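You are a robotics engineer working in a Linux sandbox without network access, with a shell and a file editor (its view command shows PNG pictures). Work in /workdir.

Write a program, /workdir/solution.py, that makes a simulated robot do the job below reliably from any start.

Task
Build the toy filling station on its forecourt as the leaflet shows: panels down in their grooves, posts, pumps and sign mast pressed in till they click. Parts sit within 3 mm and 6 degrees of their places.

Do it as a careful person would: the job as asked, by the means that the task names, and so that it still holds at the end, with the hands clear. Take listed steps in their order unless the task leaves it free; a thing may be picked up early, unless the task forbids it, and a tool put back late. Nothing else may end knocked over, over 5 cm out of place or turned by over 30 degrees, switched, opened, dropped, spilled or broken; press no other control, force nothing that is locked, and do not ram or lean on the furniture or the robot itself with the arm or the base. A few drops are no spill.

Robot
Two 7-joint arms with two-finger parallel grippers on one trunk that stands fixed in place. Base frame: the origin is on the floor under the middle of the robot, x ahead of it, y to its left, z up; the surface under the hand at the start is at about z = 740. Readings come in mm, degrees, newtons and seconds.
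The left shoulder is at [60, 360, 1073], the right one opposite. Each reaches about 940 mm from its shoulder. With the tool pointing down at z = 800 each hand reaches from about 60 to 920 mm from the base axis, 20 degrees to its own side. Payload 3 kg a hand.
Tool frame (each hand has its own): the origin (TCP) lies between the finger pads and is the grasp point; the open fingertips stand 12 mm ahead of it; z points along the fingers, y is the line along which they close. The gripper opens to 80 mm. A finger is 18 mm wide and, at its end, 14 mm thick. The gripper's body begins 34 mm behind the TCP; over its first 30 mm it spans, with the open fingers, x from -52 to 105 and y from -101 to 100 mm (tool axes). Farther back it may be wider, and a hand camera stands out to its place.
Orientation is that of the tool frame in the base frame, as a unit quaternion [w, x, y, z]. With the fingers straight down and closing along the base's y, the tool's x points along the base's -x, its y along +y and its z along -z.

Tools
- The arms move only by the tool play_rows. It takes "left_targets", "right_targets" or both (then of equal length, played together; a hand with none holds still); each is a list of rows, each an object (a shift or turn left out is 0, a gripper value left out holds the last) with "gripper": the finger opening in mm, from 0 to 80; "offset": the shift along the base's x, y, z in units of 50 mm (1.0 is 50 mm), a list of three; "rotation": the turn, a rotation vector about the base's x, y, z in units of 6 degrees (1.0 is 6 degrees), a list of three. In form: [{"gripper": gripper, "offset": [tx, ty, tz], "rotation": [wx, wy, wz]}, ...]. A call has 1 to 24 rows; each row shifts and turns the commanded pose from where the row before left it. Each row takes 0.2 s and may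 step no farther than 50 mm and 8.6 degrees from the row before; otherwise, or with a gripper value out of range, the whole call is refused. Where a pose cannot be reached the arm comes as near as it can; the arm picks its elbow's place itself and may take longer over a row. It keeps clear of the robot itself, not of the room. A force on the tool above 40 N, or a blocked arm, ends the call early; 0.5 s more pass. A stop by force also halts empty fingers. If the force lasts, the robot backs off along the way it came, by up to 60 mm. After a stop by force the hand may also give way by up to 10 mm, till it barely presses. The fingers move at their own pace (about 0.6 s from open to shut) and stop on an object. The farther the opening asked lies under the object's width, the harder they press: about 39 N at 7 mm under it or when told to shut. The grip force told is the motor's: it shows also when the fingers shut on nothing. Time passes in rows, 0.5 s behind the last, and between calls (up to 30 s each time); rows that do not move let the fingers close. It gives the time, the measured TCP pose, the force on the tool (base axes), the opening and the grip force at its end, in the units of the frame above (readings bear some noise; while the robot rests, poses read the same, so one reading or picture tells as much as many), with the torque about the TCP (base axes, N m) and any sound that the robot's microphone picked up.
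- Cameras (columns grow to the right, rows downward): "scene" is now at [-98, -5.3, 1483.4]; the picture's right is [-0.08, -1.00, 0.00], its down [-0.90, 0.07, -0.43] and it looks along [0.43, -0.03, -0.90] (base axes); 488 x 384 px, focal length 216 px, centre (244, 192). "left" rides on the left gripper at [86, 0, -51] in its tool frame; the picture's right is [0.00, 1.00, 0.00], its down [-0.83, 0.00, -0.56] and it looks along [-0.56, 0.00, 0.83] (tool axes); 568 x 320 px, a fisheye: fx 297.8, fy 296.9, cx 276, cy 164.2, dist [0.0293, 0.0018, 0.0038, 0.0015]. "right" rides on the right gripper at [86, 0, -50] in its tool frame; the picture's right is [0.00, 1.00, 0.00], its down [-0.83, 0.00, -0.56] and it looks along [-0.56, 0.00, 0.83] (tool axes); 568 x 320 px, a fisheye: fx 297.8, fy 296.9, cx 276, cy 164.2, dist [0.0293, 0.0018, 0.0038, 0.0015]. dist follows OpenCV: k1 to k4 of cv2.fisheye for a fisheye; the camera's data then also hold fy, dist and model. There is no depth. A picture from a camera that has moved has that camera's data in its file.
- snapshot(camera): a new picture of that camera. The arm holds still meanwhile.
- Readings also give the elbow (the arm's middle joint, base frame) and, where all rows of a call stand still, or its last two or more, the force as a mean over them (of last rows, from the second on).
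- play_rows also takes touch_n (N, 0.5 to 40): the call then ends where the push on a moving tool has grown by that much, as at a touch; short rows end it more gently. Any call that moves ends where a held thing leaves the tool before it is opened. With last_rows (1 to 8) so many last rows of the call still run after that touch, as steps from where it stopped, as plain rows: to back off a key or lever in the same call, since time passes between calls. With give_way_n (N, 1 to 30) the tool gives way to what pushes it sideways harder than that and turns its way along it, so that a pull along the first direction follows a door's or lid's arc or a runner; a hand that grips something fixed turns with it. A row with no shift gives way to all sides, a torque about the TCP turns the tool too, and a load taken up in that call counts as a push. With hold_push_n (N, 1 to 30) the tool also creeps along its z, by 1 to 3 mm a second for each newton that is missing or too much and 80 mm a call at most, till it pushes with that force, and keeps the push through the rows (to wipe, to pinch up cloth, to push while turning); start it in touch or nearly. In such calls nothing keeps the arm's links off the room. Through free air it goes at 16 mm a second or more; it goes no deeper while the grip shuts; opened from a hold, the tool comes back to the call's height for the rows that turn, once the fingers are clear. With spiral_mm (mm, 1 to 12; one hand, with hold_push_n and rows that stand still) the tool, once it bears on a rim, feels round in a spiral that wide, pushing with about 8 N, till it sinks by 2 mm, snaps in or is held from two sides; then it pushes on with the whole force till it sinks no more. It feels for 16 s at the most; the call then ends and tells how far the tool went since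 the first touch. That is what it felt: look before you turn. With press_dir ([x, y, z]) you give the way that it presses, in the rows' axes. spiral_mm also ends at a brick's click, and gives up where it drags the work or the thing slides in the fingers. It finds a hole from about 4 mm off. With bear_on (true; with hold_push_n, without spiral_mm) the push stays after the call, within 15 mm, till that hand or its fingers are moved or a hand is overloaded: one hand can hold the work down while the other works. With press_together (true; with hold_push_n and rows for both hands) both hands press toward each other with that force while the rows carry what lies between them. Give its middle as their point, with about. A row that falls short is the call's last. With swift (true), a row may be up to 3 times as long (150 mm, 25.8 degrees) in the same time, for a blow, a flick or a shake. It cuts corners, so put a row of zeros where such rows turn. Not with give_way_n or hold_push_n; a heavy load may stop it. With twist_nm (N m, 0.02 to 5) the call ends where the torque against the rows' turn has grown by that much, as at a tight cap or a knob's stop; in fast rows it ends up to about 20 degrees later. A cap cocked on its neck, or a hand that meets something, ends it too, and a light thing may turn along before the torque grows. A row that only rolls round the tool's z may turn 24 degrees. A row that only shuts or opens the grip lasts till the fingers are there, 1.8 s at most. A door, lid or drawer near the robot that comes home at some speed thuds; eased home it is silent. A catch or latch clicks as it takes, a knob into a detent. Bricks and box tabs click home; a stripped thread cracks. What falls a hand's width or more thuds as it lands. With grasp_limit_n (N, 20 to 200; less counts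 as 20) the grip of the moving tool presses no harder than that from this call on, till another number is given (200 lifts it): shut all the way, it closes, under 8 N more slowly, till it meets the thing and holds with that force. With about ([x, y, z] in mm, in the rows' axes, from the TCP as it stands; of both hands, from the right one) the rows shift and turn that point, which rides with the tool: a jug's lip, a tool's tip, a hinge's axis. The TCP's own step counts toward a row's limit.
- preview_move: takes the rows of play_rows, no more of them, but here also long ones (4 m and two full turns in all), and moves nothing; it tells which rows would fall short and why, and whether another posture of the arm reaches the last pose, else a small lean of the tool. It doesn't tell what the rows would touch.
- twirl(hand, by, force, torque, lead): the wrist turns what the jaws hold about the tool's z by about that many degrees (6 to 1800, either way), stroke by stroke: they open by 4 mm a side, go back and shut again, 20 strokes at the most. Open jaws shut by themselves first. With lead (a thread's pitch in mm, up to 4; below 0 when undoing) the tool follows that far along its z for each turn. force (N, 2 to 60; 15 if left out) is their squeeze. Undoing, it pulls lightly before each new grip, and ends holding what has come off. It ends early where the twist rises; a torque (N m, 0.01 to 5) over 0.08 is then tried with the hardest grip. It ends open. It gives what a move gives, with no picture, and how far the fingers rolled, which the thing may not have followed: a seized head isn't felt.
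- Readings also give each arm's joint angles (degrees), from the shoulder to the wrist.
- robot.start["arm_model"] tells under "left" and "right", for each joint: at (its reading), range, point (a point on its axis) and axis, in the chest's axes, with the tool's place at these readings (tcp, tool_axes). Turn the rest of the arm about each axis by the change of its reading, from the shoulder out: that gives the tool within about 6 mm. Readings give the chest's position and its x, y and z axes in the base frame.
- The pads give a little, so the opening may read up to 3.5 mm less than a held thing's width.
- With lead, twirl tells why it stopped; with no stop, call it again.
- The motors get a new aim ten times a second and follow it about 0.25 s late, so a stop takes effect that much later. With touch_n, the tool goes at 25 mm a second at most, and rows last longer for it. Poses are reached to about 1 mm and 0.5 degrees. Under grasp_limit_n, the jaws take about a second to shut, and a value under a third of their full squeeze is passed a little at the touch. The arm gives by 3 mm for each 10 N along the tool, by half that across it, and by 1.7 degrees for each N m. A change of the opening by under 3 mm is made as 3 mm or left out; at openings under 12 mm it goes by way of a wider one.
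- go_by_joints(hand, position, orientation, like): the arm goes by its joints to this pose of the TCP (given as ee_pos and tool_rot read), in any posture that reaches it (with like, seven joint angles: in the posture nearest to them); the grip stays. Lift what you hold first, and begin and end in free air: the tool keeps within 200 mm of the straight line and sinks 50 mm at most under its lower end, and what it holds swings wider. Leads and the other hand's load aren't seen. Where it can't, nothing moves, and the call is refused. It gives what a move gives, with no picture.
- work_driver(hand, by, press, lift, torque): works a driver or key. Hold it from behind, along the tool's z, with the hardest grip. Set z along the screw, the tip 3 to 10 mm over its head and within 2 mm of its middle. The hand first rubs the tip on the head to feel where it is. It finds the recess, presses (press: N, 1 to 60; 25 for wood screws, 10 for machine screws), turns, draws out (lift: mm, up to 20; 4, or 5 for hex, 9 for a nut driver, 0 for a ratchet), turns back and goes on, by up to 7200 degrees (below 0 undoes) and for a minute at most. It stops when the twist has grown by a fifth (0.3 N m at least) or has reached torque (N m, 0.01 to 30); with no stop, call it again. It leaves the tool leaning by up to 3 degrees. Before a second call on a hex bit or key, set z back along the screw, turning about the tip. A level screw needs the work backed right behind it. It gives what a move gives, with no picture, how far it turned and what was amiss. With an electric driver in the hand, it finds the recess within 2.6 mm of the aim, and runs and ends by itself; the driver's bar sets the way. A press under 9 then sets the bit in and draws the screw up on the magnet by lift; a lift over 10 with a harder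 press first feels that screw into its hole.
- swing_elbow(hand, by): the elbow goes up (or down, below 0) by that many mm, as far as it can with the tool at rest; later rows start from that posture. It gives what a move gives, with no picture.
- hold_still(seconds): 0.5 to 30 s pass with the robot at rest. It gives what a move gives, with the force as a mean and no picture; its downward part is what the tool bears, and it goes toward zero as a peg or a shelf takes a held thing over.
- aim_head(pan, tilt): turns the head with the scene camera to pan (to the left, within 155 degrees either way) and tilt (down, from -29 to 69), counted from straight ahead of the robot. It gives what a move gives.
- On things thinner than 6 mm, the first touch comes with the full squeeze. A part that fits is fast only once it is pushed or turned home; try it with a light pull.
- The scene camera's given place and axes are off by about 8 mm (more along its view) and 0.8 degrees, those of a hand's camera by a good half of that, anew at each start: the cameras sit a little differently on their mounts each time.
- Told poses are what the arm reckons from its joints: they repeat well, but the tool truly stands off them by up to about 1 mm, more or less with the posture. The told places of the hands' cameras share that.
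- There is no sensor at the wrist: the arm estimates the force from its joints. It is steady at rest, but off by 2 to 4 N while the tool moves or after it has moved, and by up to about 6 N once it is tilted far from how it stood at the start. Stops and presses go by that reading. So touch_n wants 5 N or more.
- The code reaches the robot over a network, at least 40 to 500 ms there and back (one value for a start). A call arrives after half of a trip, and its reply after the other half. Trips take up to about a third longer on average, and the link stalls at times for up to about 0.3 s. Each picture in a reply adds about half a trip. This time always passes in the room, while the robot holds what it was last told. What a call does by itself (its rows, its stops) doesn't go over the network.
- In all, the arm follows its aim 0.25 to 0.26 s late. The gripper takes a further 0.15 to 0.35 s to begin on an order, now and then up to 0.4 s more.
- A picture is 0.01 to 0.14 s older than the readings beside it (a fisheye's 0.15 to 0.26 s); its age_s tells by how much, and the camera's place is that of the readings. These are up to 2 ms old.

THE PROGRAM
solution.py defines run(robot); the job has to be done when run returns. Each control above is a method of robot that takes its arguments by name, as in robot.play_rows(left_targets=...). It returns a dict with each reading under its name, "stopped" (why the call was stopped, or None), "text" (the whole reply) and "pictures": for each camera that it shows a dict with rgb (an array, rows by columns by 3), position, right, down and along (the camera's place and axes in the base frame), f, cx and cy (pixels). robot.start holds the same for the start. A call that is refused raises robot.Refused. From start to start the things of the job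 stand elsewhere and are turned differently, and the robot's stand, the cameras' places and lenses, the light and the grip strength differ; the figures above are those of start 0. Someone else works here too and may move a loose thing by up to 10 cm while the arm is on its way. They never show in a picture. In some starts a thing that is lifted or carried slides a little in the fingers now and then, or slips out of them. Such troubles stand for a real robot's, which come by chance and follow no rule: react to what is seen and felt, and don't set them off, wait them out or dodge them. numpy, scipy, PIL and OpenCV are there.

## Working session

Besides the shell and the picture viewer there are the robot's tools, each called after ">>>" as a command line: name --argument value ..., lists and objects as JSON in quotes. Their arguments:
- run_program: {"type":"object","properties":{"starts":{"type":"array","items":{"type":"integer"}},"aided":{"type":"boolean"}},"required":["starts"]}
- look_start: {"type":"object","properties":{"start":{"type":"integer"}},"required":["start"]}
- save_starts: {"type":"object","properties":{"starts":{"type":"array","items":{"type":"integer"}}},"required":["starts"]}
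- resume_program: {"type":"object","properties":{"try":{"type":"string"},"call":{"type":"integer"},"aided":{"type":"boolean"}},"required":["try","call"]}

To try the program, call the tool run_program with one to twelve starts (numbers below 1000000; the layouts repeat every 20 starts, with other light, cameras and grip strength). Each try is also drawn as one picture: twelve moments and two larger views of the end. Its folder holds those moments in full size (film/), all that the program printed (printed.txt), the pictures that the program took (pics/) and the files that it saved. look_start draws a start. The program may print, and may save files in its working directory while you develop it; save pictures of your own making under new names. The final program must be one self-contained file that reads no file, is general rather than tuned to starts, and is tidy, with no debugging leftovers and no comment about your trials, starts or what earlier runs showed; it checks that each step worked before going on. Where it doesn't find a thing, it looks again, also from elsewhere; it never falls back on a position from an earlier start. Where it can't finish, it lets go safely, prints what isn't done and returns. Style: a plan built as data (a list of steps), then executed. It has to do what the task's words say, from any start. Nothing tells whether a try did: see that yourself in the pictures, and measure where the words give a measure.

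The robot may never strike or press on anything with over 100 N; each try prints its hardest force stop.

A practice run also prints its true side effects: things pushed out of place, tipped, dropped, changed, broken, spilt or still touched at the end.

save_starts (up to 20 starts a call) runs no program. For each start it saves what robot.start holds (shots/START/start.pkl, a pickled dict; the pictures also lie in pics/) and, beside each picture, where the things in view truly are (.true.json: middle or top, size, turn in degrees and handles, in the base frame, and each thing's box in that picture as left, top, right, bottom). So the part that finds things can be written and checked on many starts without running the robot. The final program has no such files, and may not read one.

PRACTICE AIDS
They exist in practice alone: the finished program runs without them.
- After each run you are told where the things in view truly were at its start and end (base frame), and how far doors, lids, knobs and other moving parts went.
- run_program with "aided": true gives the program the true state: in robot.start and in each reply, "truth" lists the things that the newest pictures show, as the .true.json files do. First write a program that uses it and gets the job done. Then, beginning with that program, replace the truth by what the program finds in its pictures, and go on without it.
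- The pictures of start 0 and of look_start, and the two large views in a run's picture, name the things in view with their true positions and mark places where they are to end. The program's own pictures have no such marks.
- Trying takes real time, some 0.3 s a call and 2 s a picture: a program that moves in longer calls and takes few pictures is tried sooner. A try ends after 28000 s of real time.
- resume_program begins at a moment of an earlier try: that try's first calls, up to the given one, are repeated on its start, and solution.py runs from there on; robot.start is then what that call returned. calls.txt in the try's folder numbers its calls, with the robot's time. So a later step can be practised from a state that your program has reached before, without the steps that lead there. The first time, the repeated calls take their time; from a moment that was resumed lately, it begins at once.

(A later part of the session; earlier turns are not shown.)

```bash
cd /workdir && wc -l src/*.py dev/*.py && cat src/a_geom.py src/b_shapes.py
```

```text
   72 src/a_geom.py
  210 src/b_shapes.py
  238 src/c_fit.py
   82 src/d_find.py
   96 src/e_parts.py
  179 src/f_arm.py
  166 src/g_site.py
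  111 src/h_route.py
  136 src/i_job.py
   51 dev/base0.py
   35 dev/cam0.py
   37 dev/hook.py
  120 dev/lib.py
   10 dev/mont.py
   48 dev/replay.py
   25 dev/t_plan.py
    8 dev/t_survey.py
   16 dev/trace1.py
 1640 total
"""Builds the toy filling station as its leaflet shows.

The parts are found by fitting their shapes to the hand cameras' pictures. Grips and
hand-overs are chosen with a model of the arms and hands, and every step is checked.
Lengths are in mm, angles in degrees; a pose is a 4 x 4 matrix.
"""
import functools
import itertools

import cv2
import numpy as np
from scipy.spatial import ConvexHull
from scipy.spatial.transform import Rotation

inv = np.linalg.inv
norm = np.linalg.norm


# ---------------------------------------------------------------- poses

def pose(place=(0, 0, 0), axes=np.eye(3)):
    T = np.eye(4)
    T[:3, :3], T[:3, 3] = axes, place
    return T


def shift(x=0.0, y=0.0, z=0.0):
    return pose((x, y, z))


def twist(v):
    return pose(v[:3], Rotation.from_rotvec(np.radians(v[3:])).as_matrix())


def turn(axis, angle):
    return twist(np.eye(6)[3 + "xyz".index(axis)] * angle)


def rotvec(axes):
    return np.degrees(Rotation.from_matrix(axes[:3, :3]).as_rotvec())


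def apply(T, points):
    return np.asarray(points, float) @ T[:3, :3].T + T[:3, 3]


def unit(v):
    return v / (norm(v, axis=-1, keepdims=True) + 1e-12)


def apart(A, B):
    """Distance and angle between two poses."""
    return norm(A[:3, 3] - B[:3, 3]), norm(rotvec(A @ inv(B)))


def between(A, B, share):
    axes = Rotation.from_rotvec(np.radians(rotvec(B @ inv(A))) * share).as_matrix()
    return pose(A[:3, 3] + share * (B[:3, 3] - A[:3, 3]), axes @ A[:3, :3])


def heading(T):
    return np.degrees(np.arctan2(T[1, 0], T[0, 0]))


def lean(tool):
    """How far the fingers point away from straight down."""
    return np.degrees(np.arccos(np.clip(-tool[2, 2], -1, 1)))


DOWN = turn("y", 180)


# ---------------------------------------------------------------- shapes of the kit

def box(x, y, z):
    """Corners of a box; a single number stands for a span about zero."""
    spans = [(-s / 2, s / 2) if np.isscalar(s) else s for s in (x, y, z)]
    return np.array(list(itertools.product(*spans)), float)


def prism(outline, low, high):
    return np.array([(x, y, z) for x, y in outline for z in (low, high)], float)


def rectangle(x, y, width, depth):
    return [(x + i * width / 2, y + j * depth / 2) for i, j in ((-1, -1), (1, -1), (1, 1), (-1, 1))]


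def circle(x, y, radius, sides=12):
    return [(x + radius * np.cos(a), y + radius * np.sin(a))
            for a in (np.arange(sides) + 0.5) * 2 * np.pi / sides]


def planes_of(corners):
    return np.unique(np.round(ConvexHull(corners).equations, 5) + 0.0, axis=0)


class Shape:
    """A rigid thing: convex pieces that take up room, and edges that show in a picture."""

    def __init__(self, spacing=2.0):
        self.spacing = spacing
        self.pieces, self.planes, self.colours, self.lines, self.skin, self.labels = [], [], [], [], [], []

    def solid(self, corners, colour=None, rounded=0.0):
        """Adds a convex piece; without a colour its edges are not looked for."""
        planes = planes_of(corners)
        self.pieces.append(corners)
        self.planes.append(planes)
        self.colours.append(colour)
        on = np.abs(corners @ planes[:, :3].T + planes[:, 3]) < 0.01
        for i, j in itertools.combinations(range(len(planes)), 2):
            ends = corners[on[:, i] & on[:, j]]
            if len(ends) == 2:
                self.skin.append(np.linspace(*ends, 2 + int(norm(ends[1] - ends[0]) / self.spacing / 3)))
                if colour:
                    self.lines.append((*ends, planes[i, :3], planes[j, :3], rounded, colour))
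        return self

    def mark(self, outline, face, colour):
        """Adds a flat outline, given anticlockwise in the xy plane of the pose face."""
        points = apply(face, [(x, y, 0) for x, y in outline])
        self.labels.append((points, face[:3, 2]))
        for a, b in zip(points, np.roll(points, -1, axis=0)):
            self.lines.append((a, b, face[:3, 2], np.cross(unit(b - a), face[:3, 2]), -1.0, colour))
        return self

    def finish(self):
        rows = []
        for index, (a, b, first, second, rounded, colour) in enumerate(self.lines):
            length = norm(b - a)
            margin = min(1.0 + max(rounded, 0), length / 2)
            for s in np.linspace(margin, length - margin, max(1, round((length - margin) / self.spacing))):
                rows.append((a + unit(b - a) * s, unit(b - a), first, second, rounded, colour, index))
        if rows:
            point, _, first, second, rounded, _, _ = columns = [np.array(c) for c in zip(*rows)]
            aside = 0.2 * (first - second) + 0.05 * (first + second) * -1
            joint = (rounded >= 0) & ((self.distance(point + aside) < 0)
                                      | (self.distance(point - 0.1 * (first + second) - aside) < 0))
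            (self.point, self.tangent, self.first, self.second,
             self.rounded, self.colour, self.line) = [c[~joint] for c in columns]
        self.corners, self.skin = np.vstack(self.pieces), np.unique(np.vstack(self.skin), axis=0)
        self.middle = (self.corners.min(0) + self.corners.max(0)) / 2
        self.radius = norm(self.corners - self.middle, axis=1).max()
        return self

    def distance(self, points):
        """A lower bound of each point's distance to the shape; negative inside."""
        return np.min([(points @ p[:, :3].T + p[:, 3]).max(1) for p in self.planes], axis=0)

    def hides(self, points, eye):
        """Tells which points have the shape between them and the eye."""
        hidden = np.zeros(len(points), bool)
        for p in self.planes:
            start, end = points @ p[:, :3].T + p[:, 3], p[:, :3] @ eye + p[:, 3]
            cross = start / np.where(np.abs(start - end) < 1e-9, 1e-9, start - end)
            enter = np.where(start > 0, np.where(end > 0, 2.0, cross), 0.0).max(1)
            leave = np.where((start <= 0) & (end > 0), cross, 1.0).min(1)
            hidden |= enter < leave
        return hidden


# The forecourt's frame lies in the middle of its top: x to the ramp's end, y from the road
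# to the back. A part's frame lies where it meets what it stands on, with the same axes.
SLAB, BOARD = 14.0, 8.0
BOARD_SIZE, BOARD_MIDDLE = (860, 340), (20, -15)
POST_HEIGHT, PEG = 69.0, 9.7
POST_HOLES = [(-102, 76), (-30, 76), (-102, 4), (-30, 4)]
MAST_HOLE, RED_HOLE, GREEN_HOLE = (86, 72), (30, 22), (86, 22)
TAB_Y = -41.9
POST_HOLDERS = [(-185 - 55 * i, -95) for i in range(4)]
PANEL_HOLDERS = [(-210, 80), (-310, -5), (-210, -5)]
FRONT, BACK = turn("x", 90), turn("z", 180) @ turn("x", 90)


def forecourt_shape():
    shape = Shape(3.0).solid(box(229.8, 179.9, (-SLAB, 0)), "grey")
    shape.solid(prism([(114.9, TAB_Y - 9.6), (126.3, TAB_Y - 15.4), (126.3, TAB_Y + 15.4),
                       (114.9, TAB_Y + 9.6)], -SLAB, 0), "grey")
    shape.lines = [line for line in shape.lines if line[0][2] == line[1][2] == 0]
    for x, y in POST_HOLES + [MAST_HOLE]:
        shape.mark(rectangle(x, y, 10.55, 10.55), pose(), "dark")
    for x, y in (RED_HOLE, GREEN_HOLE):
        shape.mark(rectangle(x, y, 16.6, 8.6), pose(), "dark")
    for i in range(6):
        shape.mark(rectangle(-93.6 + 37.64 * i, -43.65, 23.1, 3.9), shift(z=0.4), "light")
    return shape.finish()


def holders_shape():
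    """The sockets, clips and corner brackets on the kit's board."""
    shape = Shape()
    for x, y in POST_HOLDERS:
        shape.solid(box(21, 21, (-SLAB, -3)) + (x, y, 0))
    for (x, y), side in itertools.product(PANEL_HOLDERS, (-22, 22)):
        shape.solid(box(12, 19, (-SLAB, 2)) + (x + side, y, 0))
    for x, y, width, depth in ((245, 96, 21, 21), (245, -101, 27, 19), (315, -101, 27, 19)):
        shape.solid(box(width, depth, (-SLAB, -3)) + (x, y, 0))
    for x, y in rectangle(0, 0, 219, 169):
        shape.solid(box(21, 21, (-SLAB, -6)) + (x, y, 0))
    return shape.finish()


def post_shape():
    shape = Shape().solid(box(10, 10, (-PEG, 0))).solid(box(8, 8, (0, POST_HEIGHT)))
    for x, y in rectangle(0, 0, 10.45, 10.45):
        shape.solid(box(5.6, 5.6, (0, POST_HEIGHT)) + (x, y, 0), "grey")
    return shape.solid(prism(circle(0, 0, 3.2, 8), POST_HEIGHT, 77)).finish()


def panel_shape(colour, opening=0.0, sill=0.0, lintel=0.0):
    shape = Shape()
    for x, z in (((-31.4, -opening / 2), (0, 68.8)), ((opening / 2, 31.4), (0, 68.8)),
                 (opening, (0, sill)), (opening, (lintel, 68.8))):
        if x and z[1]:
            shape.solid(box(x, 4, z), colour)
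    return shape.finish()


def roof_shape():
    shape = Shape(3.0).solid(box(92, 92, (0, 8)), "red").solid(box(53.8, 15.9, (8, 28)), "grey", 1.0)
    for x, y in rectangle(0, 0, 72, 72):
        shape.mark(circle(x, y, 3.7), shift(z=8), "dark")
    return shape.finish()


def mast_shape():
    shape = Shape().solid(box(10, 10, (-PEG, 0)), "yellow").solid(box(13.5, 13.5, (0, 61.8)), "yellow")
    shape.solid(box(39.8, 14.2, (61.8, 95.7)), "yellow", 2.5)
    for side in (FRONT, BACK):
        shape.mark(rectangle(0, 78.8, 34.25, 28.25), side @ shift(z=7.35), "pale")
    return shape.finish()


def pump_shape(colour):
    shape = Shape().solid(box(15.85, 7.95, (-PEG, 0)), colour).solid(box(27.85, 19.7, (0, 53.65)), colour, 2.4)
    for side in (FRONT, BACK):
        shape.mark(rectangle(0, 37.85, 20.15, 22.15), side @ shift(z=10.25), "pale")
    return shape.finish()


def ramp_shape():
    shape = Shape()
    for side in (-1, 1):
        shape.solid(box((0.3, 55.1), (28.05, 31.8), (0, 20)) * (1, side, 1), "yellow")
        shape.solid(prism([(0.1, 11.25), (12.1, 16.8), (12.1, 28.05), (0.1, 28.05)], 0, SLAB) * (1, side, 1), "grey")
    slope = [(x, y, z) for x, z in ((12.1, 0), (49, 0), (12.1, SLAB)) for y in (-28.05, 28.05)]
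    return shape.solid(np.array(slope, float), "grey").finish()


@functools.lru_cache(maxsize=None)
def fingers_shape(gap):
    shape = Shape()
    for side in (-1, 1):
        for corners in (box(18, (0, 15), (-10, 12)),
                        np.vstack([box(18, (3, 15), (-11, -10)), box(21, (8, 27), (-35, -22))])):
            shape.solid((corners + (0, gap / 2, 0)) * (1, side, 1))
    return shape.finish()


def hand_shape():
    """The hand with its camera and wrist, in the tool's frame."""
    shape = Shape(4.0)
    shape.solid(np.vstack([box(38, 196, (-35, -34)), box(48, 206, (-100, -48)), box(62, 90, (-100, -60))]))
    shape.solid(box((-52, -25), 40, (-90, -45)))
    shape.solid(np.vstack([box((71, 106), 34, (-78, -45)), box((25, 26), 14, (-106, -90))]))
    shape.solid(prism(circle(0, 0, 90, 8), -140, -105)).solid(prism(circle(0, 0, 55, 8), -260, -100))
    return shape.finish()


def ground_shape():
    """The table and the kit's board on it."""
    shape = Shape(100.0).solid(box(2400, 1600, (-SLAB - 60, -SLAB - BOARD)))
    return shape.solid(box(*BOARD_SIZE, (-SLAB - BOARD, -SLAB)) + (*BOARD_MIDDLE, 0)).finish()


def backdrop_shape():
    """The room behind the board, where the leaflet stands and the hands do well to keep out."""
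    return Shape(20.0).solid(np.vstack([box(900, (175, 480), (-SLAB - BOARD, -SLAB)),
                                        box(900, (350, 480), (240, 250))])).finish()
```

```bash
cd /workdir && cat src/c_fit.py src/d_find.py
```

```text
# ---------------------------------------------------------------- fitting shapes to pictures

def tone(rgb, colour):
    """How well pixels show a colour, from 0 to 1."""
    r, g, b = np.moveaxis(rgb, -1, 0)
    top = np.maximum(np.maximum(r, g), b) + 12.0
    if colour == "red":
        value = (r - np.maximum(g, b) - 0.6 * np.maximum(g - b, 0)) / top / 0.36
    elif colour == "green":
        value = (g - np.maximum(r, b)) / top / 0.22
    elif colour == "yellow":
        value = np.minimum(g - b, r - b) / top / 0.3
    elif colour == "blue":
        value = ((b - r) / top - 0.5) / 0.2
    else:
        value = 1.4 - (top - 12.0 - np.minimum(np.minimum(r, g), b)) / top / 0.3
    return np.clip(value, 0.0, 1.0)


class View:
    """One picture with its camera. mount is the camera's true pose in its told one."""

    def __init__(self, picture, mount=np.eye(4)):
        self.rgb = cv2.GaussianBlur(picture["rgb"].astype(np.float32), (0, 0), 0.6)
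        u, _, v = np.linalg.svd(np.column_stack([picture[k] for k in ("right", "down", "along")]))
        self.told = pose(picture["position"], u @ v)
        self.pose = self.told @ mount
        self.focal = np.array([picture["f"], picture.get("fy", picture["f"])])
        self.centre = np.array([picture["cx"], picture["cy"]]) - 0.5
        self.bend = picture.get("dist")
        self.screens = []

    def project(self, points):
        local = (points - self.pose[:3, 3]) @ self.pose[:3, :3]
        if self.bend is None:
            return local[..., :2] / np.maximum(local[..., 2:], 1.0) * self.focal + self.centre
        off = norm(local[..., :2], axis=-1) + 1e-9
        angle = np.arctan2(off, local[..., 2])
        bent = angle * np.polyval([*self.bend[::-1], 1.0], angle ** 2)
        return local[..., :2] * (bent / off)[..., None] * self.focal + self.centre

    def on_level(self, pixel, height):
        """The point at this height that a pixel shows."""
        flat = (pixel - self.centre) / self.focal
        angle = np.arctan(norm(flat)) if self.bend is None else norm(flat)
        for _ in range(0 if self.bend is None else 4):
            angle = norm(flat) / np.polyval([*self.bend[::-1], 1.0], angle ** 2)
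        ray = self.pose[:3, :3] @ [*unit(flat) * np.sin(angle), np.cos(angle)]
        return self.pose[:3, 3] + ray * (height - self.pose[2, 3]) / min(ray[2], -0.05)

    def inside(self, pixels, border=3):
        limit = np.array(self.rgb.shape[1::-1]) - 1 - border
        return np.all((pixels > border) & (pixels < limit), axis=-1)

    def sample(self, pixels):
        pixels = pixels.astype(np.float32)
        return cv2.remap(self.rgb, pixels[..., 0], pixels[..., 1], cv2.INTER_CUBIC,
                         borderMode=cv2.BORDER_REPLICATE)

    def open_to(self, points, bodies=()):
        """Tells which points lie in the picture with nothing known before them."""
        seen = self.inside(self.project(points))
        for body in itertools.chain(self.screens, bodies):
            back = inv(body.pose)
            if seen.any():
                seen[seen] = ~body.shape.hides(apply(back, points[seen]), apply(back, self.pose[:3, 3]))
        return seen

    def shows(self, body, others):
        """Tells whether most of a body is in the picture, and near enough to be made out."""
        points = apply(body.pose, body.shape.skin)
        return norm(body.middle - self.pose[:3, 3]) < 380 and self.open_to(points + (0, 0, 1), others).mean() > 0.7


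class Body:
    """A shape at a pose."""

    def __init__(self, shape, at):
        self.shape, self.pose = shape, at

    @property
    def middle(self):
        return apply(self.pose, self.shape.middle)

    @property
    def corners(self):
        return apply(self.pose, self.shape.corners)


def clearance(bodies, others, enough=30.0):
    """The least distance between two sets of bodies, as far as it is under enough."""
    least = enough
    for one, two in itertools.product(bodies, others):
        for a, b in ((one, two), (two, one)):
            if norm(a.middle - b.middle) < a.shape.radius + b.shape.radius + least:
                points = apply(inv(b.pose) @ a.pose, a.shape.skin)
                near = (points > b.shape.corners.min(0) - least) & (points < b.shape.corners.max(0) + least)
                least = b.shape.distance(points[near.all(1)]).min(initial=least)
    return least


def visible_edges(view, body, bodies):
    """Points on the body's edges that the view shows, in the body's frame."""
    s = body.shape
    sight = unit(apply(inv(body.pose), view.pose[:3, 3]) - s.point)
    one, two = (s.first * sight).sum(1), (s.second * sight).sum(1)
    flat = s.rounded < 0
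    outline = ~flat & ((one > 0) != (two > 0))
    crease = (s.rounded == 0) & (one > 0.15) & (two > 0.15)
    outward = unit(np.cross(s.tangent, sight))
    side = np.where(flat[:, None], s.second, s.first + s.second)
    outward *= np.sign((outward * side).sum(1))[:, None]
    point = s.point + np.maximum(s.rounded, 0)[:, None] * (outward - s.first - s.second)
    end_on = np.abs((s.tangent * sight).sum(1)) > 0.93
    index = np.flatnonzero((outline | crease | (flat & (one > 0.25))) & ~end_on)
    probe = point + np.where(flat[:, None], 0.3 * s.first + 0.7 * s.second, 0.6 * outward + 0.3 * sight)
    probe += np.maximum(s.rounded, 0)[:, None] * outward * 0.5
    index = index[view.open_to(apply(body.pose, probe[index]), bodies)]
    return dict(point=point[index], tangent=s.tangent[index], outward=outward[index], line=s.line[index],
                colour=np.where(crease[index], "crease", s.colour[index]))


def find_edges(view, body, bodies, reach):
    """Looks for each visible edge point within reach pixels, across the edge."""
    edges = visible_edges(view, body, bodies)
    if not len(edges["point"]):
        return None
    pixel = view.project(apply(body.pose, edges["point"]))
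    along = view.project(apply(body.pose, edges["point"] + 0.5 * edges["tangent"])) - pixel
    span = 2 * body.shape.spacing * norm(along, axis=1)
    along = unit(along)
    across = along[:, ::-1] * (1, -1)
    beyond = view.project(apply(body.pose, edges["point"] + 0.5 * edges["outward"])) - pixel
    across *= np.sign((across * beyond).sum(1))[:, None]
    steps = np.arange(-reach - 2.5, reach + 2.6, 0.5)
    track = pixel[:, None] + steps[:, None] * across[:, None]
    profile = sum(view.sample(track + k * along[:, None]) for k in (-1, 0, 1)) / 3
    inner, outer = profile[:, :-8], profile[:, 8:]
    change = profile[:, 5:-3] - profile[:, 3:-5]
    steps = steps[4:-4]
    strength = norm(change, axis=2)
    gate = np.ones_like(strength)
    for colour in set(edges["colour"]):
        rows = edges["colour"] == colour
        contrast = (outer[rows] - inner[rows]).sum(2) / ((outer[rows] + inner[rows]).sum(2) + 40)
        if colour == "dark":
            gate[rows] = np.clip(contrast * 6, 0, 1) * (change[rows].sum(2) > 0)
        elif colour == "light":
            gate[rows] = np.clip(-contrast * 12, 0, 1) * (change[rows].sum(2) < 0)
        elif colour not in ("crease", "grey"):
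            gate[rows] = np.clip(1.5 * (tone(inner[rows], colour) - tone(outer[rows], colour)), 0, 1)
    middle = strength[:, 1:-1]
    peak = (middle >= strength[:, :-2]) & (middle > strength[:, 2:]) & (gate[:, 1:-1] > 0.2)
    score = peak * np.sqrt(middle) * gate[:, 1:-1] * np.exp(-(steps[1:-1] / reach) ** 2)
    rows, best = np.arange(len(score)), score.argmax(1) + 1
    before, top, after = (strength[rows, best + k] for k in (-1, 0, 1))
    offset = steps[best] + 0.25 * (before - after) / np.minimum(before - 2 * top + after, -1e-6)
    found = (score.max(1) > 0) & (top > 7)
    offset = np.where(found, offset, 0.0)
    share = 1 / np.bincount(edges["line"])[edges["line"]] + span / 30
    quality = found * np.clip(top / 25, 0, 1) * np.where(edges["colour"] == "crease", 0.5, 1.0)
    edges.update(pixel=pixel + offset[:, None] * across, across=across, offset=offset, found=found,
                 weight=quality * np.minimum(share, 1.0))
    return edges


class Freedom:
    """Lets bodies or views move together in a fit, by about sigma along and about a frame's axes.

    Without a frame each one moves in its own. shift is how far the fit has moved them.
    """

    def __init__(self, things, sigma, frame=None):
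        self.things, self.sigma, self.shift = things, np.array(sigma, float), np.zeros(6)
        self.frames = {} if frame is None else {thing: inv(thing.pose) @ frame for thing in things}

    def move(self, step):
        self.shift += step
        for thing in self.things:
            frame = self.frames.get(thing, np.eye(4))
            thing.pose = thing.pose @ frame @ twist(step) @ inv(frame)

    def effect(self, thing, points, slope):
        frame = thing.pose @ self.frames.get(thing, np.eye(4))
        arm, push = apply(inv(frame), points), slope @ frame[:3, :3]
        return np.hstack([push, np.radians(np.cross(arm, push))])


def fit(views, bodies, freedoms, reaches=(6, 3, 2), others=()):
    """Moves what is free until the bodies' edges lie on those in the pictures.

    Gives each body's agreement.
    """
    everything = [*bodies, *others]
    prior = np.concatenate([np.maximum(f.sigma, 1e-4) for f in freedoms]) ** -2.0
    for reach in reaches:
        matches = [(v, b, find_edges(v, b, everything, reach)) for v in views for b in bodies]
        matches = [m for m in matches if m[2]]
        for scale in np.array([0.8, 0.5, 0.3, 0.25]) * reach:
            moved = np.concatenate([f.shift for f in freedoms])
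            matrix, vector = np.diag(prior), -prior * moved
            for view, body, e in matches:
                points = apply(body.pose, e["point"])
                pixel = view.project(points)
                e["miss"] = ((e["pixel"] - pixel) * e["across"]).sum(1)
                slope = np.stack([((view.project(points + 0.1 * d) - pixel) * e["across"]).sum(1) / 0.1
                                  for d in np.eye(3)], axis=1)
                J = np.zeros((len(points), len(prior)))
                for i, f in enumerate(freedoms):
                    if body in f.things:
                        J[:, 6 * i:6 * i + 6] += f.effect(body, points, slope)
                    if view in f.things:
                        J[:, 6 * i:6 * i + 6] -= f.effect(view, points, slope)
                weight = e["weight"] / (1 + (e["miss"] / scale) ** 2) ** 2 / (0.15 * reach) ** 2
                matrix += J.T @ (J * weight[:, None])
                vector += J.T @ (e["miss"] * weight)
            for f, step in zip(freedoms, np.linalg.solve(matrix, vector).reshape(-1, 6)):
                f.move(step)
    return [agreement([e for _, b, e in matches if b is body]) for body in bodies]


def agreement(matches):
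    """How well the edges that should show lie on edges in the pictures, from 0 to 1, and their number."""
    near = [(e["found"] * np.exp(-e["miss"] ** 2 / 1.5))[e["colour"] != "crease"] for e in matches]
    near = np.concatenate([[], *near])
    return near.sum() / max(len(near), 1), len(near)


def best_fit(views, body, starts, sigma, reaches, others=(), frame=None):
    """Fits the body from several starting poses, leaves it at the best and gives that one's agreement."""
    tries = []
    for body.pose in starts:
        share, count = fit(views, [body], [Freedom([body], sigma, frame)], reaches, others)[0]
        tries.append((share * count / (count + 8), body.pose))
    share, body.pose = max(tries, key=lambda t: t[0])
    return share


# ---------------------------------------------------------------- finding things in pictures

def rough_forecourt(view, height):
    """Finds the grey forecourt on its blue board. Gives its pose and how alike the picture is."""
    step, half = 5.0, 100
    x, y = np.meshgrid(np.arange(-300, 1500, step), np.arange(-900, 900, step))
    pixels = view.project(np.dstack([x, y, np.full_like(x, height)]))
    red, _, blue = np.moveaxis(view.sample(pixels), -1, 0)
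    blueness = (np.clip((blue - red) / (blue + 20), 0.0, 0.4) * view.inside(pixels)).astype(np.float32)
    grid = np.dstack([*np.meshgrid(*[np.arange(-half, half + 1) * step] * 2), np.zeros((2 * half + 1,) * 2)])
    tries = []
    for angle in range(-150, -29, 3):
        local = apply(turn("z", -angle), grid)[..., :2]
        beyond = (np.abs(local - BOARD_MIDDLE) - np.divide(BOARD_SIZE, 2)).max(2)
        slab = (np.abs(local) < (115, 90)).all(2)
        kinds = (slab, (beyond < 0) & ~slab, (beyond >= 0) & (beyond < 40))
        template = sum(weight * kind / kind.sum() for weight, kind in zip((-0.5, 1.0, -0.5), kinds))
        scores = cv2.matchTemplate(blueness, template.astype(np.float32), cv2.TM_CCORR)
        _, score, _, (column, row) = cv2.minMaxLoc(scores)
        at = row + half, column + half
        tries.append((score / 0.3, shift(x[at], y[at], height) @ turn("z", angle)))
    return max(tries, key=lambda t: t[0])


def paint(view, body, colour, canvas, corner=(0, 0)):
    """Draws a body: 1 where it shows the colour, 2 where it doesn't, 3 on its labels."""
    shape, eye = body.shape, apply(inv(body.pose), view.pose[:3, 3])
    order = np.argsort([-norm(piece.mean(0) - eye) for piece in shape.pieces])
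    patches = [(shape.pieces[i], 1 if shape.colours[i] == colour else 2) for i in order]
    patches += [(points, 3) for points, facing in shape.labels if (eye - points[0]) @ facing > 0]
    for points, value in patches:
        pixels = np.round((view.project(apply(body.pose, points)) - corner) * 16).astype(np.int32)
        cv2.fillConvexPoly(canvas, cv2.convexHull(pixels), value, shift=4)
    return canvas


def sightings(view, part, known, ground, most=6):
    """Poses at which the part would explain a patch of its colour in the picture, likeliest first."""
    shown = tone(view.rgb, part.colour).astype(np.float32)
    taken = np.zeros(shown.shape, np.uint8)
    for body in known:
        if part.colour in body.shape.colours and view.inside(view.project(body.middle), -60):
            paint(view, body, part.colour, taken)
    shown[cv2.dilate(taken, np.ones((5, 5))) > 0] = 0
    mask = cv2.morphologyEx((shown > 0.5).astype(np.uint8), cv2.MORPH_CLOSE, np.ones((3, 3)))
    _, _, patches, middles = cv2.connectedComponentsWithStats(mask)
    found = []
    for (left, top, width, height, area), middle in zip(patches[1:], middles[1:]):
        spot = view.on_level(middle, ground.pose[2, 3])
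        size = view.focal[0] / norm(spot - view.pose[:3, 3])
        if not 120 < area / size ** 2 < 25000 or not 0.3 < size < 6:
            continue
        half = int(part.shape.radius * size * 1.25) + 5
        region = np.pad(shown, 2 * half)[top:top + height + 4 * half, left:left + width + 4 * half]
        for rest, angle in itertools.product(part.rests, range(0, 360, 12)):
            guess = Body(part.shape, lay(part.shape, turn("z", angle) @ rest, spot, ground))
            centre = view.project(guess.middle)
            canvas = paint(view, guess, part.colour, np.zeros((2 * half + 1,) * 2, np.uint8), centre - half)
            inside = canvas == 1
            around = (cv2.dilate(canvas, np.ones((7, 7))) > 0) & ~inside & (canvas != 3)
            template = inside / max(inside.sum(), 1) - around / max(around.sum(), 1)
            scores = cv2.matchTemplate(region, template.astype(np.float32), cv2.TM_CCORR)
            _, score, _, place = cv2.minMaxLoc(scores)
            if score > 0.45:
                there = view.on_level(np.add(place, (left, top)) - half, guess.middle[2])
                found.append((score, lay(part.shape, turn("z", angle) @ rest, there, ground)))
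    best = []
    for _, at in sorted(found, key=lambda f: -f[0]):
        if len(best) < most and not any(part.is_near(at, other, 15, 30) for other in best):
            best.append(at)
    return best


def lay(shape, attitude, spot, ground):
    """The pose of a shape that rests in this attitude, with its middle over the spot."""
    local = apply(inv(ground.pose), spot)[:2]
    on_board, on_slab = (np.abs(local - BOARD_MIDDLE) < np.divide(BOARD_SIZE, 2)).all(), (abs(local) < (115, 90)).all()
    level = ground.pose[2, 3] - SLAB * (not on_slab) - BOARD * (not on_board)
    middle = apply(attitude, shape.middle)
    return shift(*(spot - middle)[:2], level - apply(attitude, shape.corners)[:, 2].min()) @ attitude
```

```bash
cd /workdir && cat src/e_parts.py src/f_arm.py
```

```text
# ---------------------------------------------------------------- the parts and the plan

class Grip:
    """A way to hold a part: the tool's pose in the part's frame."""

    def __init__(self, at, width, cost=0.0):
        self.pose, self.width, self.cost = at, width, cost


def grips(*holds):
    """Grips all round each hold: (closing axis, width, middle, how far the tool may stay back, cost)."""
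    found = []
    for axis, width, middle, backs, cost in holds:
        for side, angle, back in itertools.product((1, -1), range(0, 360, 10), backs):
            y, z = side * np.eye(3)["xy".index(axis)], apply(turn(axis, angle), (0, 0, -1))
            at = pose(middle - back * z, np.column_stack([np.cross(y, z), y, z]))
            found.append(Grip(at, width, cost + (back - backs[0]) / 10))
    return found


class Kind:
    """What parts of one kind have in common.

    lead is how far a part goes down once it has entered its place, rests are the attitudes
    in which it can lie, and twins the turns that leave it looking the same.
    """

    def __init__(self, shape, colour, lead, grips, rests, twins=(0, 180), clicks=False):
        self.shape, self.colour, self.lead, self.grips, self.clicks = shape, colour, lead, grips, clicks
        self.rests, self.twins = rests, [turn("z", angle) for angle in twins]


UPRIGHT, ON_BACK, ON_SIDE, ON_HEAD = np.eye(4), turn("x", -90), turn("y", 90), turn("x", 180)


def panel(colour, *opening):
    holds = grips(("y", 4.0, (0, 0, 60), [0], 0), ("x", 62.8, (0, 0, 18), [10.5], 1))
    return Kind(panel_shape(colour, *opening), colour, 68.8, holds, [ON_BACK])


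def pump(colour):
    holds = grips(*[(axis, width, (0, 0, z), [0, 4, 8], 0)
                    for axis, width in (("x", 27.9), ("y", 19.8)) for z in (10, 44)])
    return Kind(pump_shape(colour), colour, PEG, holds, [ON_BACK, ON_SIDE, ON_HEAD], clicks=True)


POST = Kind(post_shape(), "grey", PEG,
            grips(*[(axis, 16.0, (0, 0, z), backs, 0) for axis in "xy" for z, backs in ((59, [0]), (14, [6, 9]))]),
            [ON_BACK], (0, 90, 180, 270), clicks=True)
MAST = Kind(mast_shape(), "yellow", PEG,
            grips(*[(axis, 13.5, (0, 0, z), [7, 10], 0) for axis in "xy" for z in (6, 17, 28, 39, 50)],
                  ("y", 14.2, (0, 0, 85), [0], 0), ("x", 39.8, (0, 0, 85), [0], 0)),
            [ON_BACK, turn("y", 81)], clicks=True)
ROOF = Kind(roof_shape(), "red", 8.0, grips(("y", 15.9, (0, 0, 18), [4, 7], 0)), [UPRIGHT])
RAMP = Kind(ramp_shape(), "yellow", SLAB,
            grips(*[("y", 63.6, (x, 0, 10), [4, 7], cost) for x, cost in ((27, 0), (12, 0.5), (43, 0.5))]),
            [UPRIGHT, ON_HEAD, ON_BACK], (0,))


class Part(Body):
    """One step of the plan: a part, its place on the forecourt and the holder that it comes in.

    Its pose is None while it isn't known where it is.
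    """

    def __init__(self, name, kind, place, holder=None):
        self.__dict__.update(vars(kind))
        super().__init__(kind.shape, None)
        self.name, self.place, self.holder = name, place, holder
        self.placed, self.last = False, None

    def lose(self):
        self.last, self.pose, self.placed = self.middle, None, False

    def is_near(self, one, other, distance, angle):
        gaps = [apart(one @ twin @ pose(self.shape.middle), other @ pose(self.shape.middle)) for twin in self.twins]
        return any(d < distance and a < angle for d, a in gaps)


def leaflet():
    """The steps in the leaflet's order."""
    wall, window, door = (shift(*holder, -SLAB) for holder in PANEL_HOLDERS)
    return [
        *[Part(f"post {i + 1}", POST, shift(*hole), shift(*holder, -3))
          for i, (hole, holder) in enumerate(zip(POST_HOLES, POST_HOLDERS))],
        Part("yellow wall", panel("yellow"), shift(-66, 76), wall),
        Part("blue window", panel("blue", 42.5, 22.0, 49.8), shift(-102, 40) @ turn("z", 90), window),
        Part("red door", panel("red", 26.7, 0.0, 47.0), shift(-66, 4), door),
        Part("roof", ROOF, shift(-66, 40, POST_HEIGHT)),
        Part("sign mast", MAST, shift(*MAST_HOLE)),
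        Part("red pump", pump("red"), shift(*RED_HOLE)),
        Part("green pump", pump("green"), shift(*GREEN_HOLE)),
        Part("ramp", RAMP, shift(115.5, TAB_Y, -SLAB)),
    ]


# ---------------------------------------------------------------- the arms

class Trouble(Exception):
    """A step did not go as it should."""


class Chain:
    """An arm's joints, from the model that the robot gives."""

    EASY = np.array([20.0, 5.0, 10.0, 125.0, 0.0, 55.0, -45.0])
    LOOSE = np.array([150.0, 150.0, 45.0, 120.0, 150.0, 150.0, 500.0])

    def __init__(self, model, chest):
        self.at = np.array(model["at"])
        self.low, self.high = np.array(model["range"]).T
        self.low[3] = max(self.low[3], 35.0)
        self.points = apply(chest, model["point"])
        self.axes = unit(np.array(model["axis"]) @ chest[:3, :3].T)
        self.tool = chest @ pose(model["tcp"], Rotation.from_matrix(np.transpose(model["tool_axes"])).as_matrix())

    def forward(self, angles):
        """Tool poses, and the joints' points and axes, for rows of joint angles."""
        T, points, axes = np.tile(np.eye(4), (len(angles), 1, 1)), [], []
        for j, change in enumerate(np.radians(angles - self.at).T):
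            points.append(T[:, :3, :3] @ self.points[j] + T[:, :3, 3])
            axes.append(T[:, :3, :3] @ self.axes[j])
            link = np.tile(np.eye(4), (len(angles), 1, 1))
            link[:, :3, :3] = Rotation.from_rotvec(np.outer(change, self.axes[j])).as_matrix()
            link[:, :3, 3] = self.points[j] - link[:, :3, :3] @ self.points[j]
            T = T @ link
        return T @ self.tool, np.stack(points, 1), np.stack(axes, 1)

    def strain(self, angles):
        """Measures whose squares tell how awkward a posture is, and their slopes."""
        near = np.maximum(angles - self.high + 25, 0) + np.minimum(angles - self.low - 25, 0)
        return (angles - self.EASY) / self.LOOSE + near / 12, 1 / self.LOOSE + (near != 0) / 12

    def settle(self, targets, angles):
        """Joint angles near the given ones that reach the poses, and their cost; inf if none do."""
        for share in np.r_[np.full(30, 0.4), np.zeros(5)]:
            tools, points, axes = self.forward(angles)
            askew = Rotation.from_matrix(targets[:, :3, :3] @ tools[:, :3, :3].transpose(0, 2, 1))
            miss = np.hstack([(targets - tools)[:, :3, 3] / 300, askew.as_rotvec()])
            J = np.concatenate([np.cross(axes, tools[:, None, :3, 3] - points) / 300, axes], 2)
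            strain, slope = self.strain(angles)
            give = (slope.min(1, keepdims=True) / slope) ** 2
            ease = -share * np.radians(strain / slope)
            rest = miss - np.einsum("nji,nj->ni", J, ease)
            stiff = np.einsum("nji,nj,njk->nik", J, give, J) + 1e-5 * np.eye(6)
            step = np.degrees(ease + give * (J @ np.linalg.solve(stiff, rest[..., None]))[..., 0])
            step /= np.maximum(np.abs(step).max(1, keepdims=True) / 25, 1)
            angles = np.clip(angles + step, self.low, self.high)
        return angles, np.where(norm(miss, axis=1) < 0.004, (strain ** 2).sum(1), np.inf)

    def solve(self, targets):
        """The easiest posture for each pose, and its cost."""
        seeds = np.repeat([self.EASY + np.eye(7)[6] * wrist for wrist in (-90, 90)], len(targets), axis=0)
        angles, cost = self.settle(np.array([*targets, *targets]), seeds)
        best = cost.reshape(2, -1).argmin(0) * len(targets) + np.arange(len(targets))
        return angles[best], cost[best]


HAND = hand_shape()


class Arm:
    """One arm with its gripper and camera, and the part that it holds."""

    def __init__(self, name, robot, readings):
        self.name, self.robot, self.readings = name, robot, readings
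        self.side = 1 if name == "left" else -1
        chest = pose(readings["chest position"], np.transpose(readings["chest axes"]))
        self.chain = Chain(robot.start["arm_model"][name], chest)
        self.camera = inv(self.tool) @ View(robot.start["pictures"][name]).told
        self.mount, self.forecourt = np.eye(4), None
        self.part = self.grip = None
        self.heard = ""

    def read(self, key):
        return np.array(self.readings[f"{self.name}_{key}"], float)

    @property
    def tool(self):
        return pose(self.read("ee_pos"), Rotation.from_quat(np.roll(self.read("tool_rot"), -1)).as_matrix())

    @property
    def gap(self):
        return float(self.read("finger_gap"))

    def bodies(self, tool):
        """The hand, the fingers and what they hold, with the tool at this pose."""
        held = [Body(self.part.shape, tool @ inv(self.grip.pose))] if self.part else []
        return [Body(HAND, tool), Body(fingers_shape(round(self.gap)), tool), *held]

    def is_at(self, target, distance=3.0, angle=2.0):
        return all(np.less(apart(self.tool, target), (distance, angle)))

    def take_in(self, reply):
        """Notes a reply's readings and whether the part is still held. Gives why the call stopped."""
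        self.readings.update(reply)
        self.heard += str(reply.get("heard") or "")
        if self.part:
            self.part.pose = self.tool @ inv(self.grip.pose)
            if self.gap < max(self.grip.width - 4.5, 1.0):
                part, self.part = self.part, None
                part.lose()
                raise Trouble("it slipped out of the fingers")
        return reply["stopped"]

    def play(self, rows, **options):
        for first in range(0, len(rows), 24):
            stopped = self.take_in(self.robot.play_rows(**{f"{self.name}_targets": rows[first:first + 24]}, **options))
            if stopped:
                return stopped
        return None

    def follow(self, way, pace=45.0, rest=0, opening=None, **options):
        """Moves through the poses, at pace mm a row, and then stands still for rest rows."""
        rows = []
        for start, end in zip([self.tool, *way], way):
            distance, angle = apart(start, end)
            count = int(max(distance / pace, angle / 8.0)) + 1
            rows += count * [{"offset": ((end - start)[:3, 3] / count / 50).tolist(),
                              "rotation": (rotvec(end @ inv(start)) / count / 6).tolist()}]
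        rows += rest * [{}]
        if opening is not None:
            rows[0] = {**rows[0], "gripper": float(opening)}
        return self.play(rows, **options)

    def push(self, way, pace=2.0):
        """Shifts the arm's aim by this vector, whatever holds the tool back."""
        count = int(norm(way) / pace) + 1
        return self.play(count * [{"offset": (np.asarray(way) / count / 50).tolist()}])

    def open(self, opening):
        self.part = None
        self.play([{"gripper": float(opening)}])

    def shut_on(self, part, grip):
        self.play([{"gripper": 0.0}])
        self.play([{}])
        if not max(grip.width - 4.5, 1.0) <= self.gap <= grip.width + 2.5:
            return False
        self.part, self.grip = part, grip
        return True

    def look(self):
        view = View(self.robot.snapshot(camera=self.name)["pictures"][self.name], self.mount)
        view.tool = view.told @ inv(self.camera)
        view.screens = [Body(fingers_shape(round(self.gap)), view.tool)]
        return view

    def travel(self, target, ceiling, opening=None):
        """Goes to a pose: up till all is above the ceiling, across, and down."""
        (posture,), (cost,) = self.chain.solve([target])
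        if cost == np.inf:
            raise Trouble(f"the {self.name} arm can't reach there")
        if not self.is_at(target, 15.0, 10.0):
            start, angles, shares = self.tool, self.read("joint angles"), np.linspace(0, 1, 7)
            turns = self.chain.forward(angles + np.outer(shares[1:-1], posture - angles))[0]
            way = [pose(between(start, target, s)[:3, 3], T[:3, :3]) for s, T in zip(shares, [start, *turns, target])]
            way = [shift(z=max(ceiling - min(b.corners[:, 2].min() for b in self.bodies(T)), 0)) @ T for T in way]
            stopped = self.follow([way[0], *way])
            if not stopped and not self.is_at(way[-1], 5.0, 3.0):
                stopped = self.go_by_joints(shift(z=50) @ way[-1], posture)
            if stopped:
                raise Trouble(f"the {self.name} arm was stopped on its way")
        if self.follow([target], pace=20.0, rest=2, opening=opening) or not self.is_at(target):
            raise Trouble(f"the {self.name} arm did not get there")

    def go_by_joints(self, target, posture):
        orientation = np.roll(Rotation.from_matrix(target[:3, :3]).as_quat(), 1)
        try:
            return self.take_in(self.robot.go_by_joints(hand=self.name, position=target[:3, 3].tolist(),
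                                                        orientation=orientation.tolist(), like=posture.tolist()))
        except self.robot.Refused as refusal:
            return str(refusal)
```

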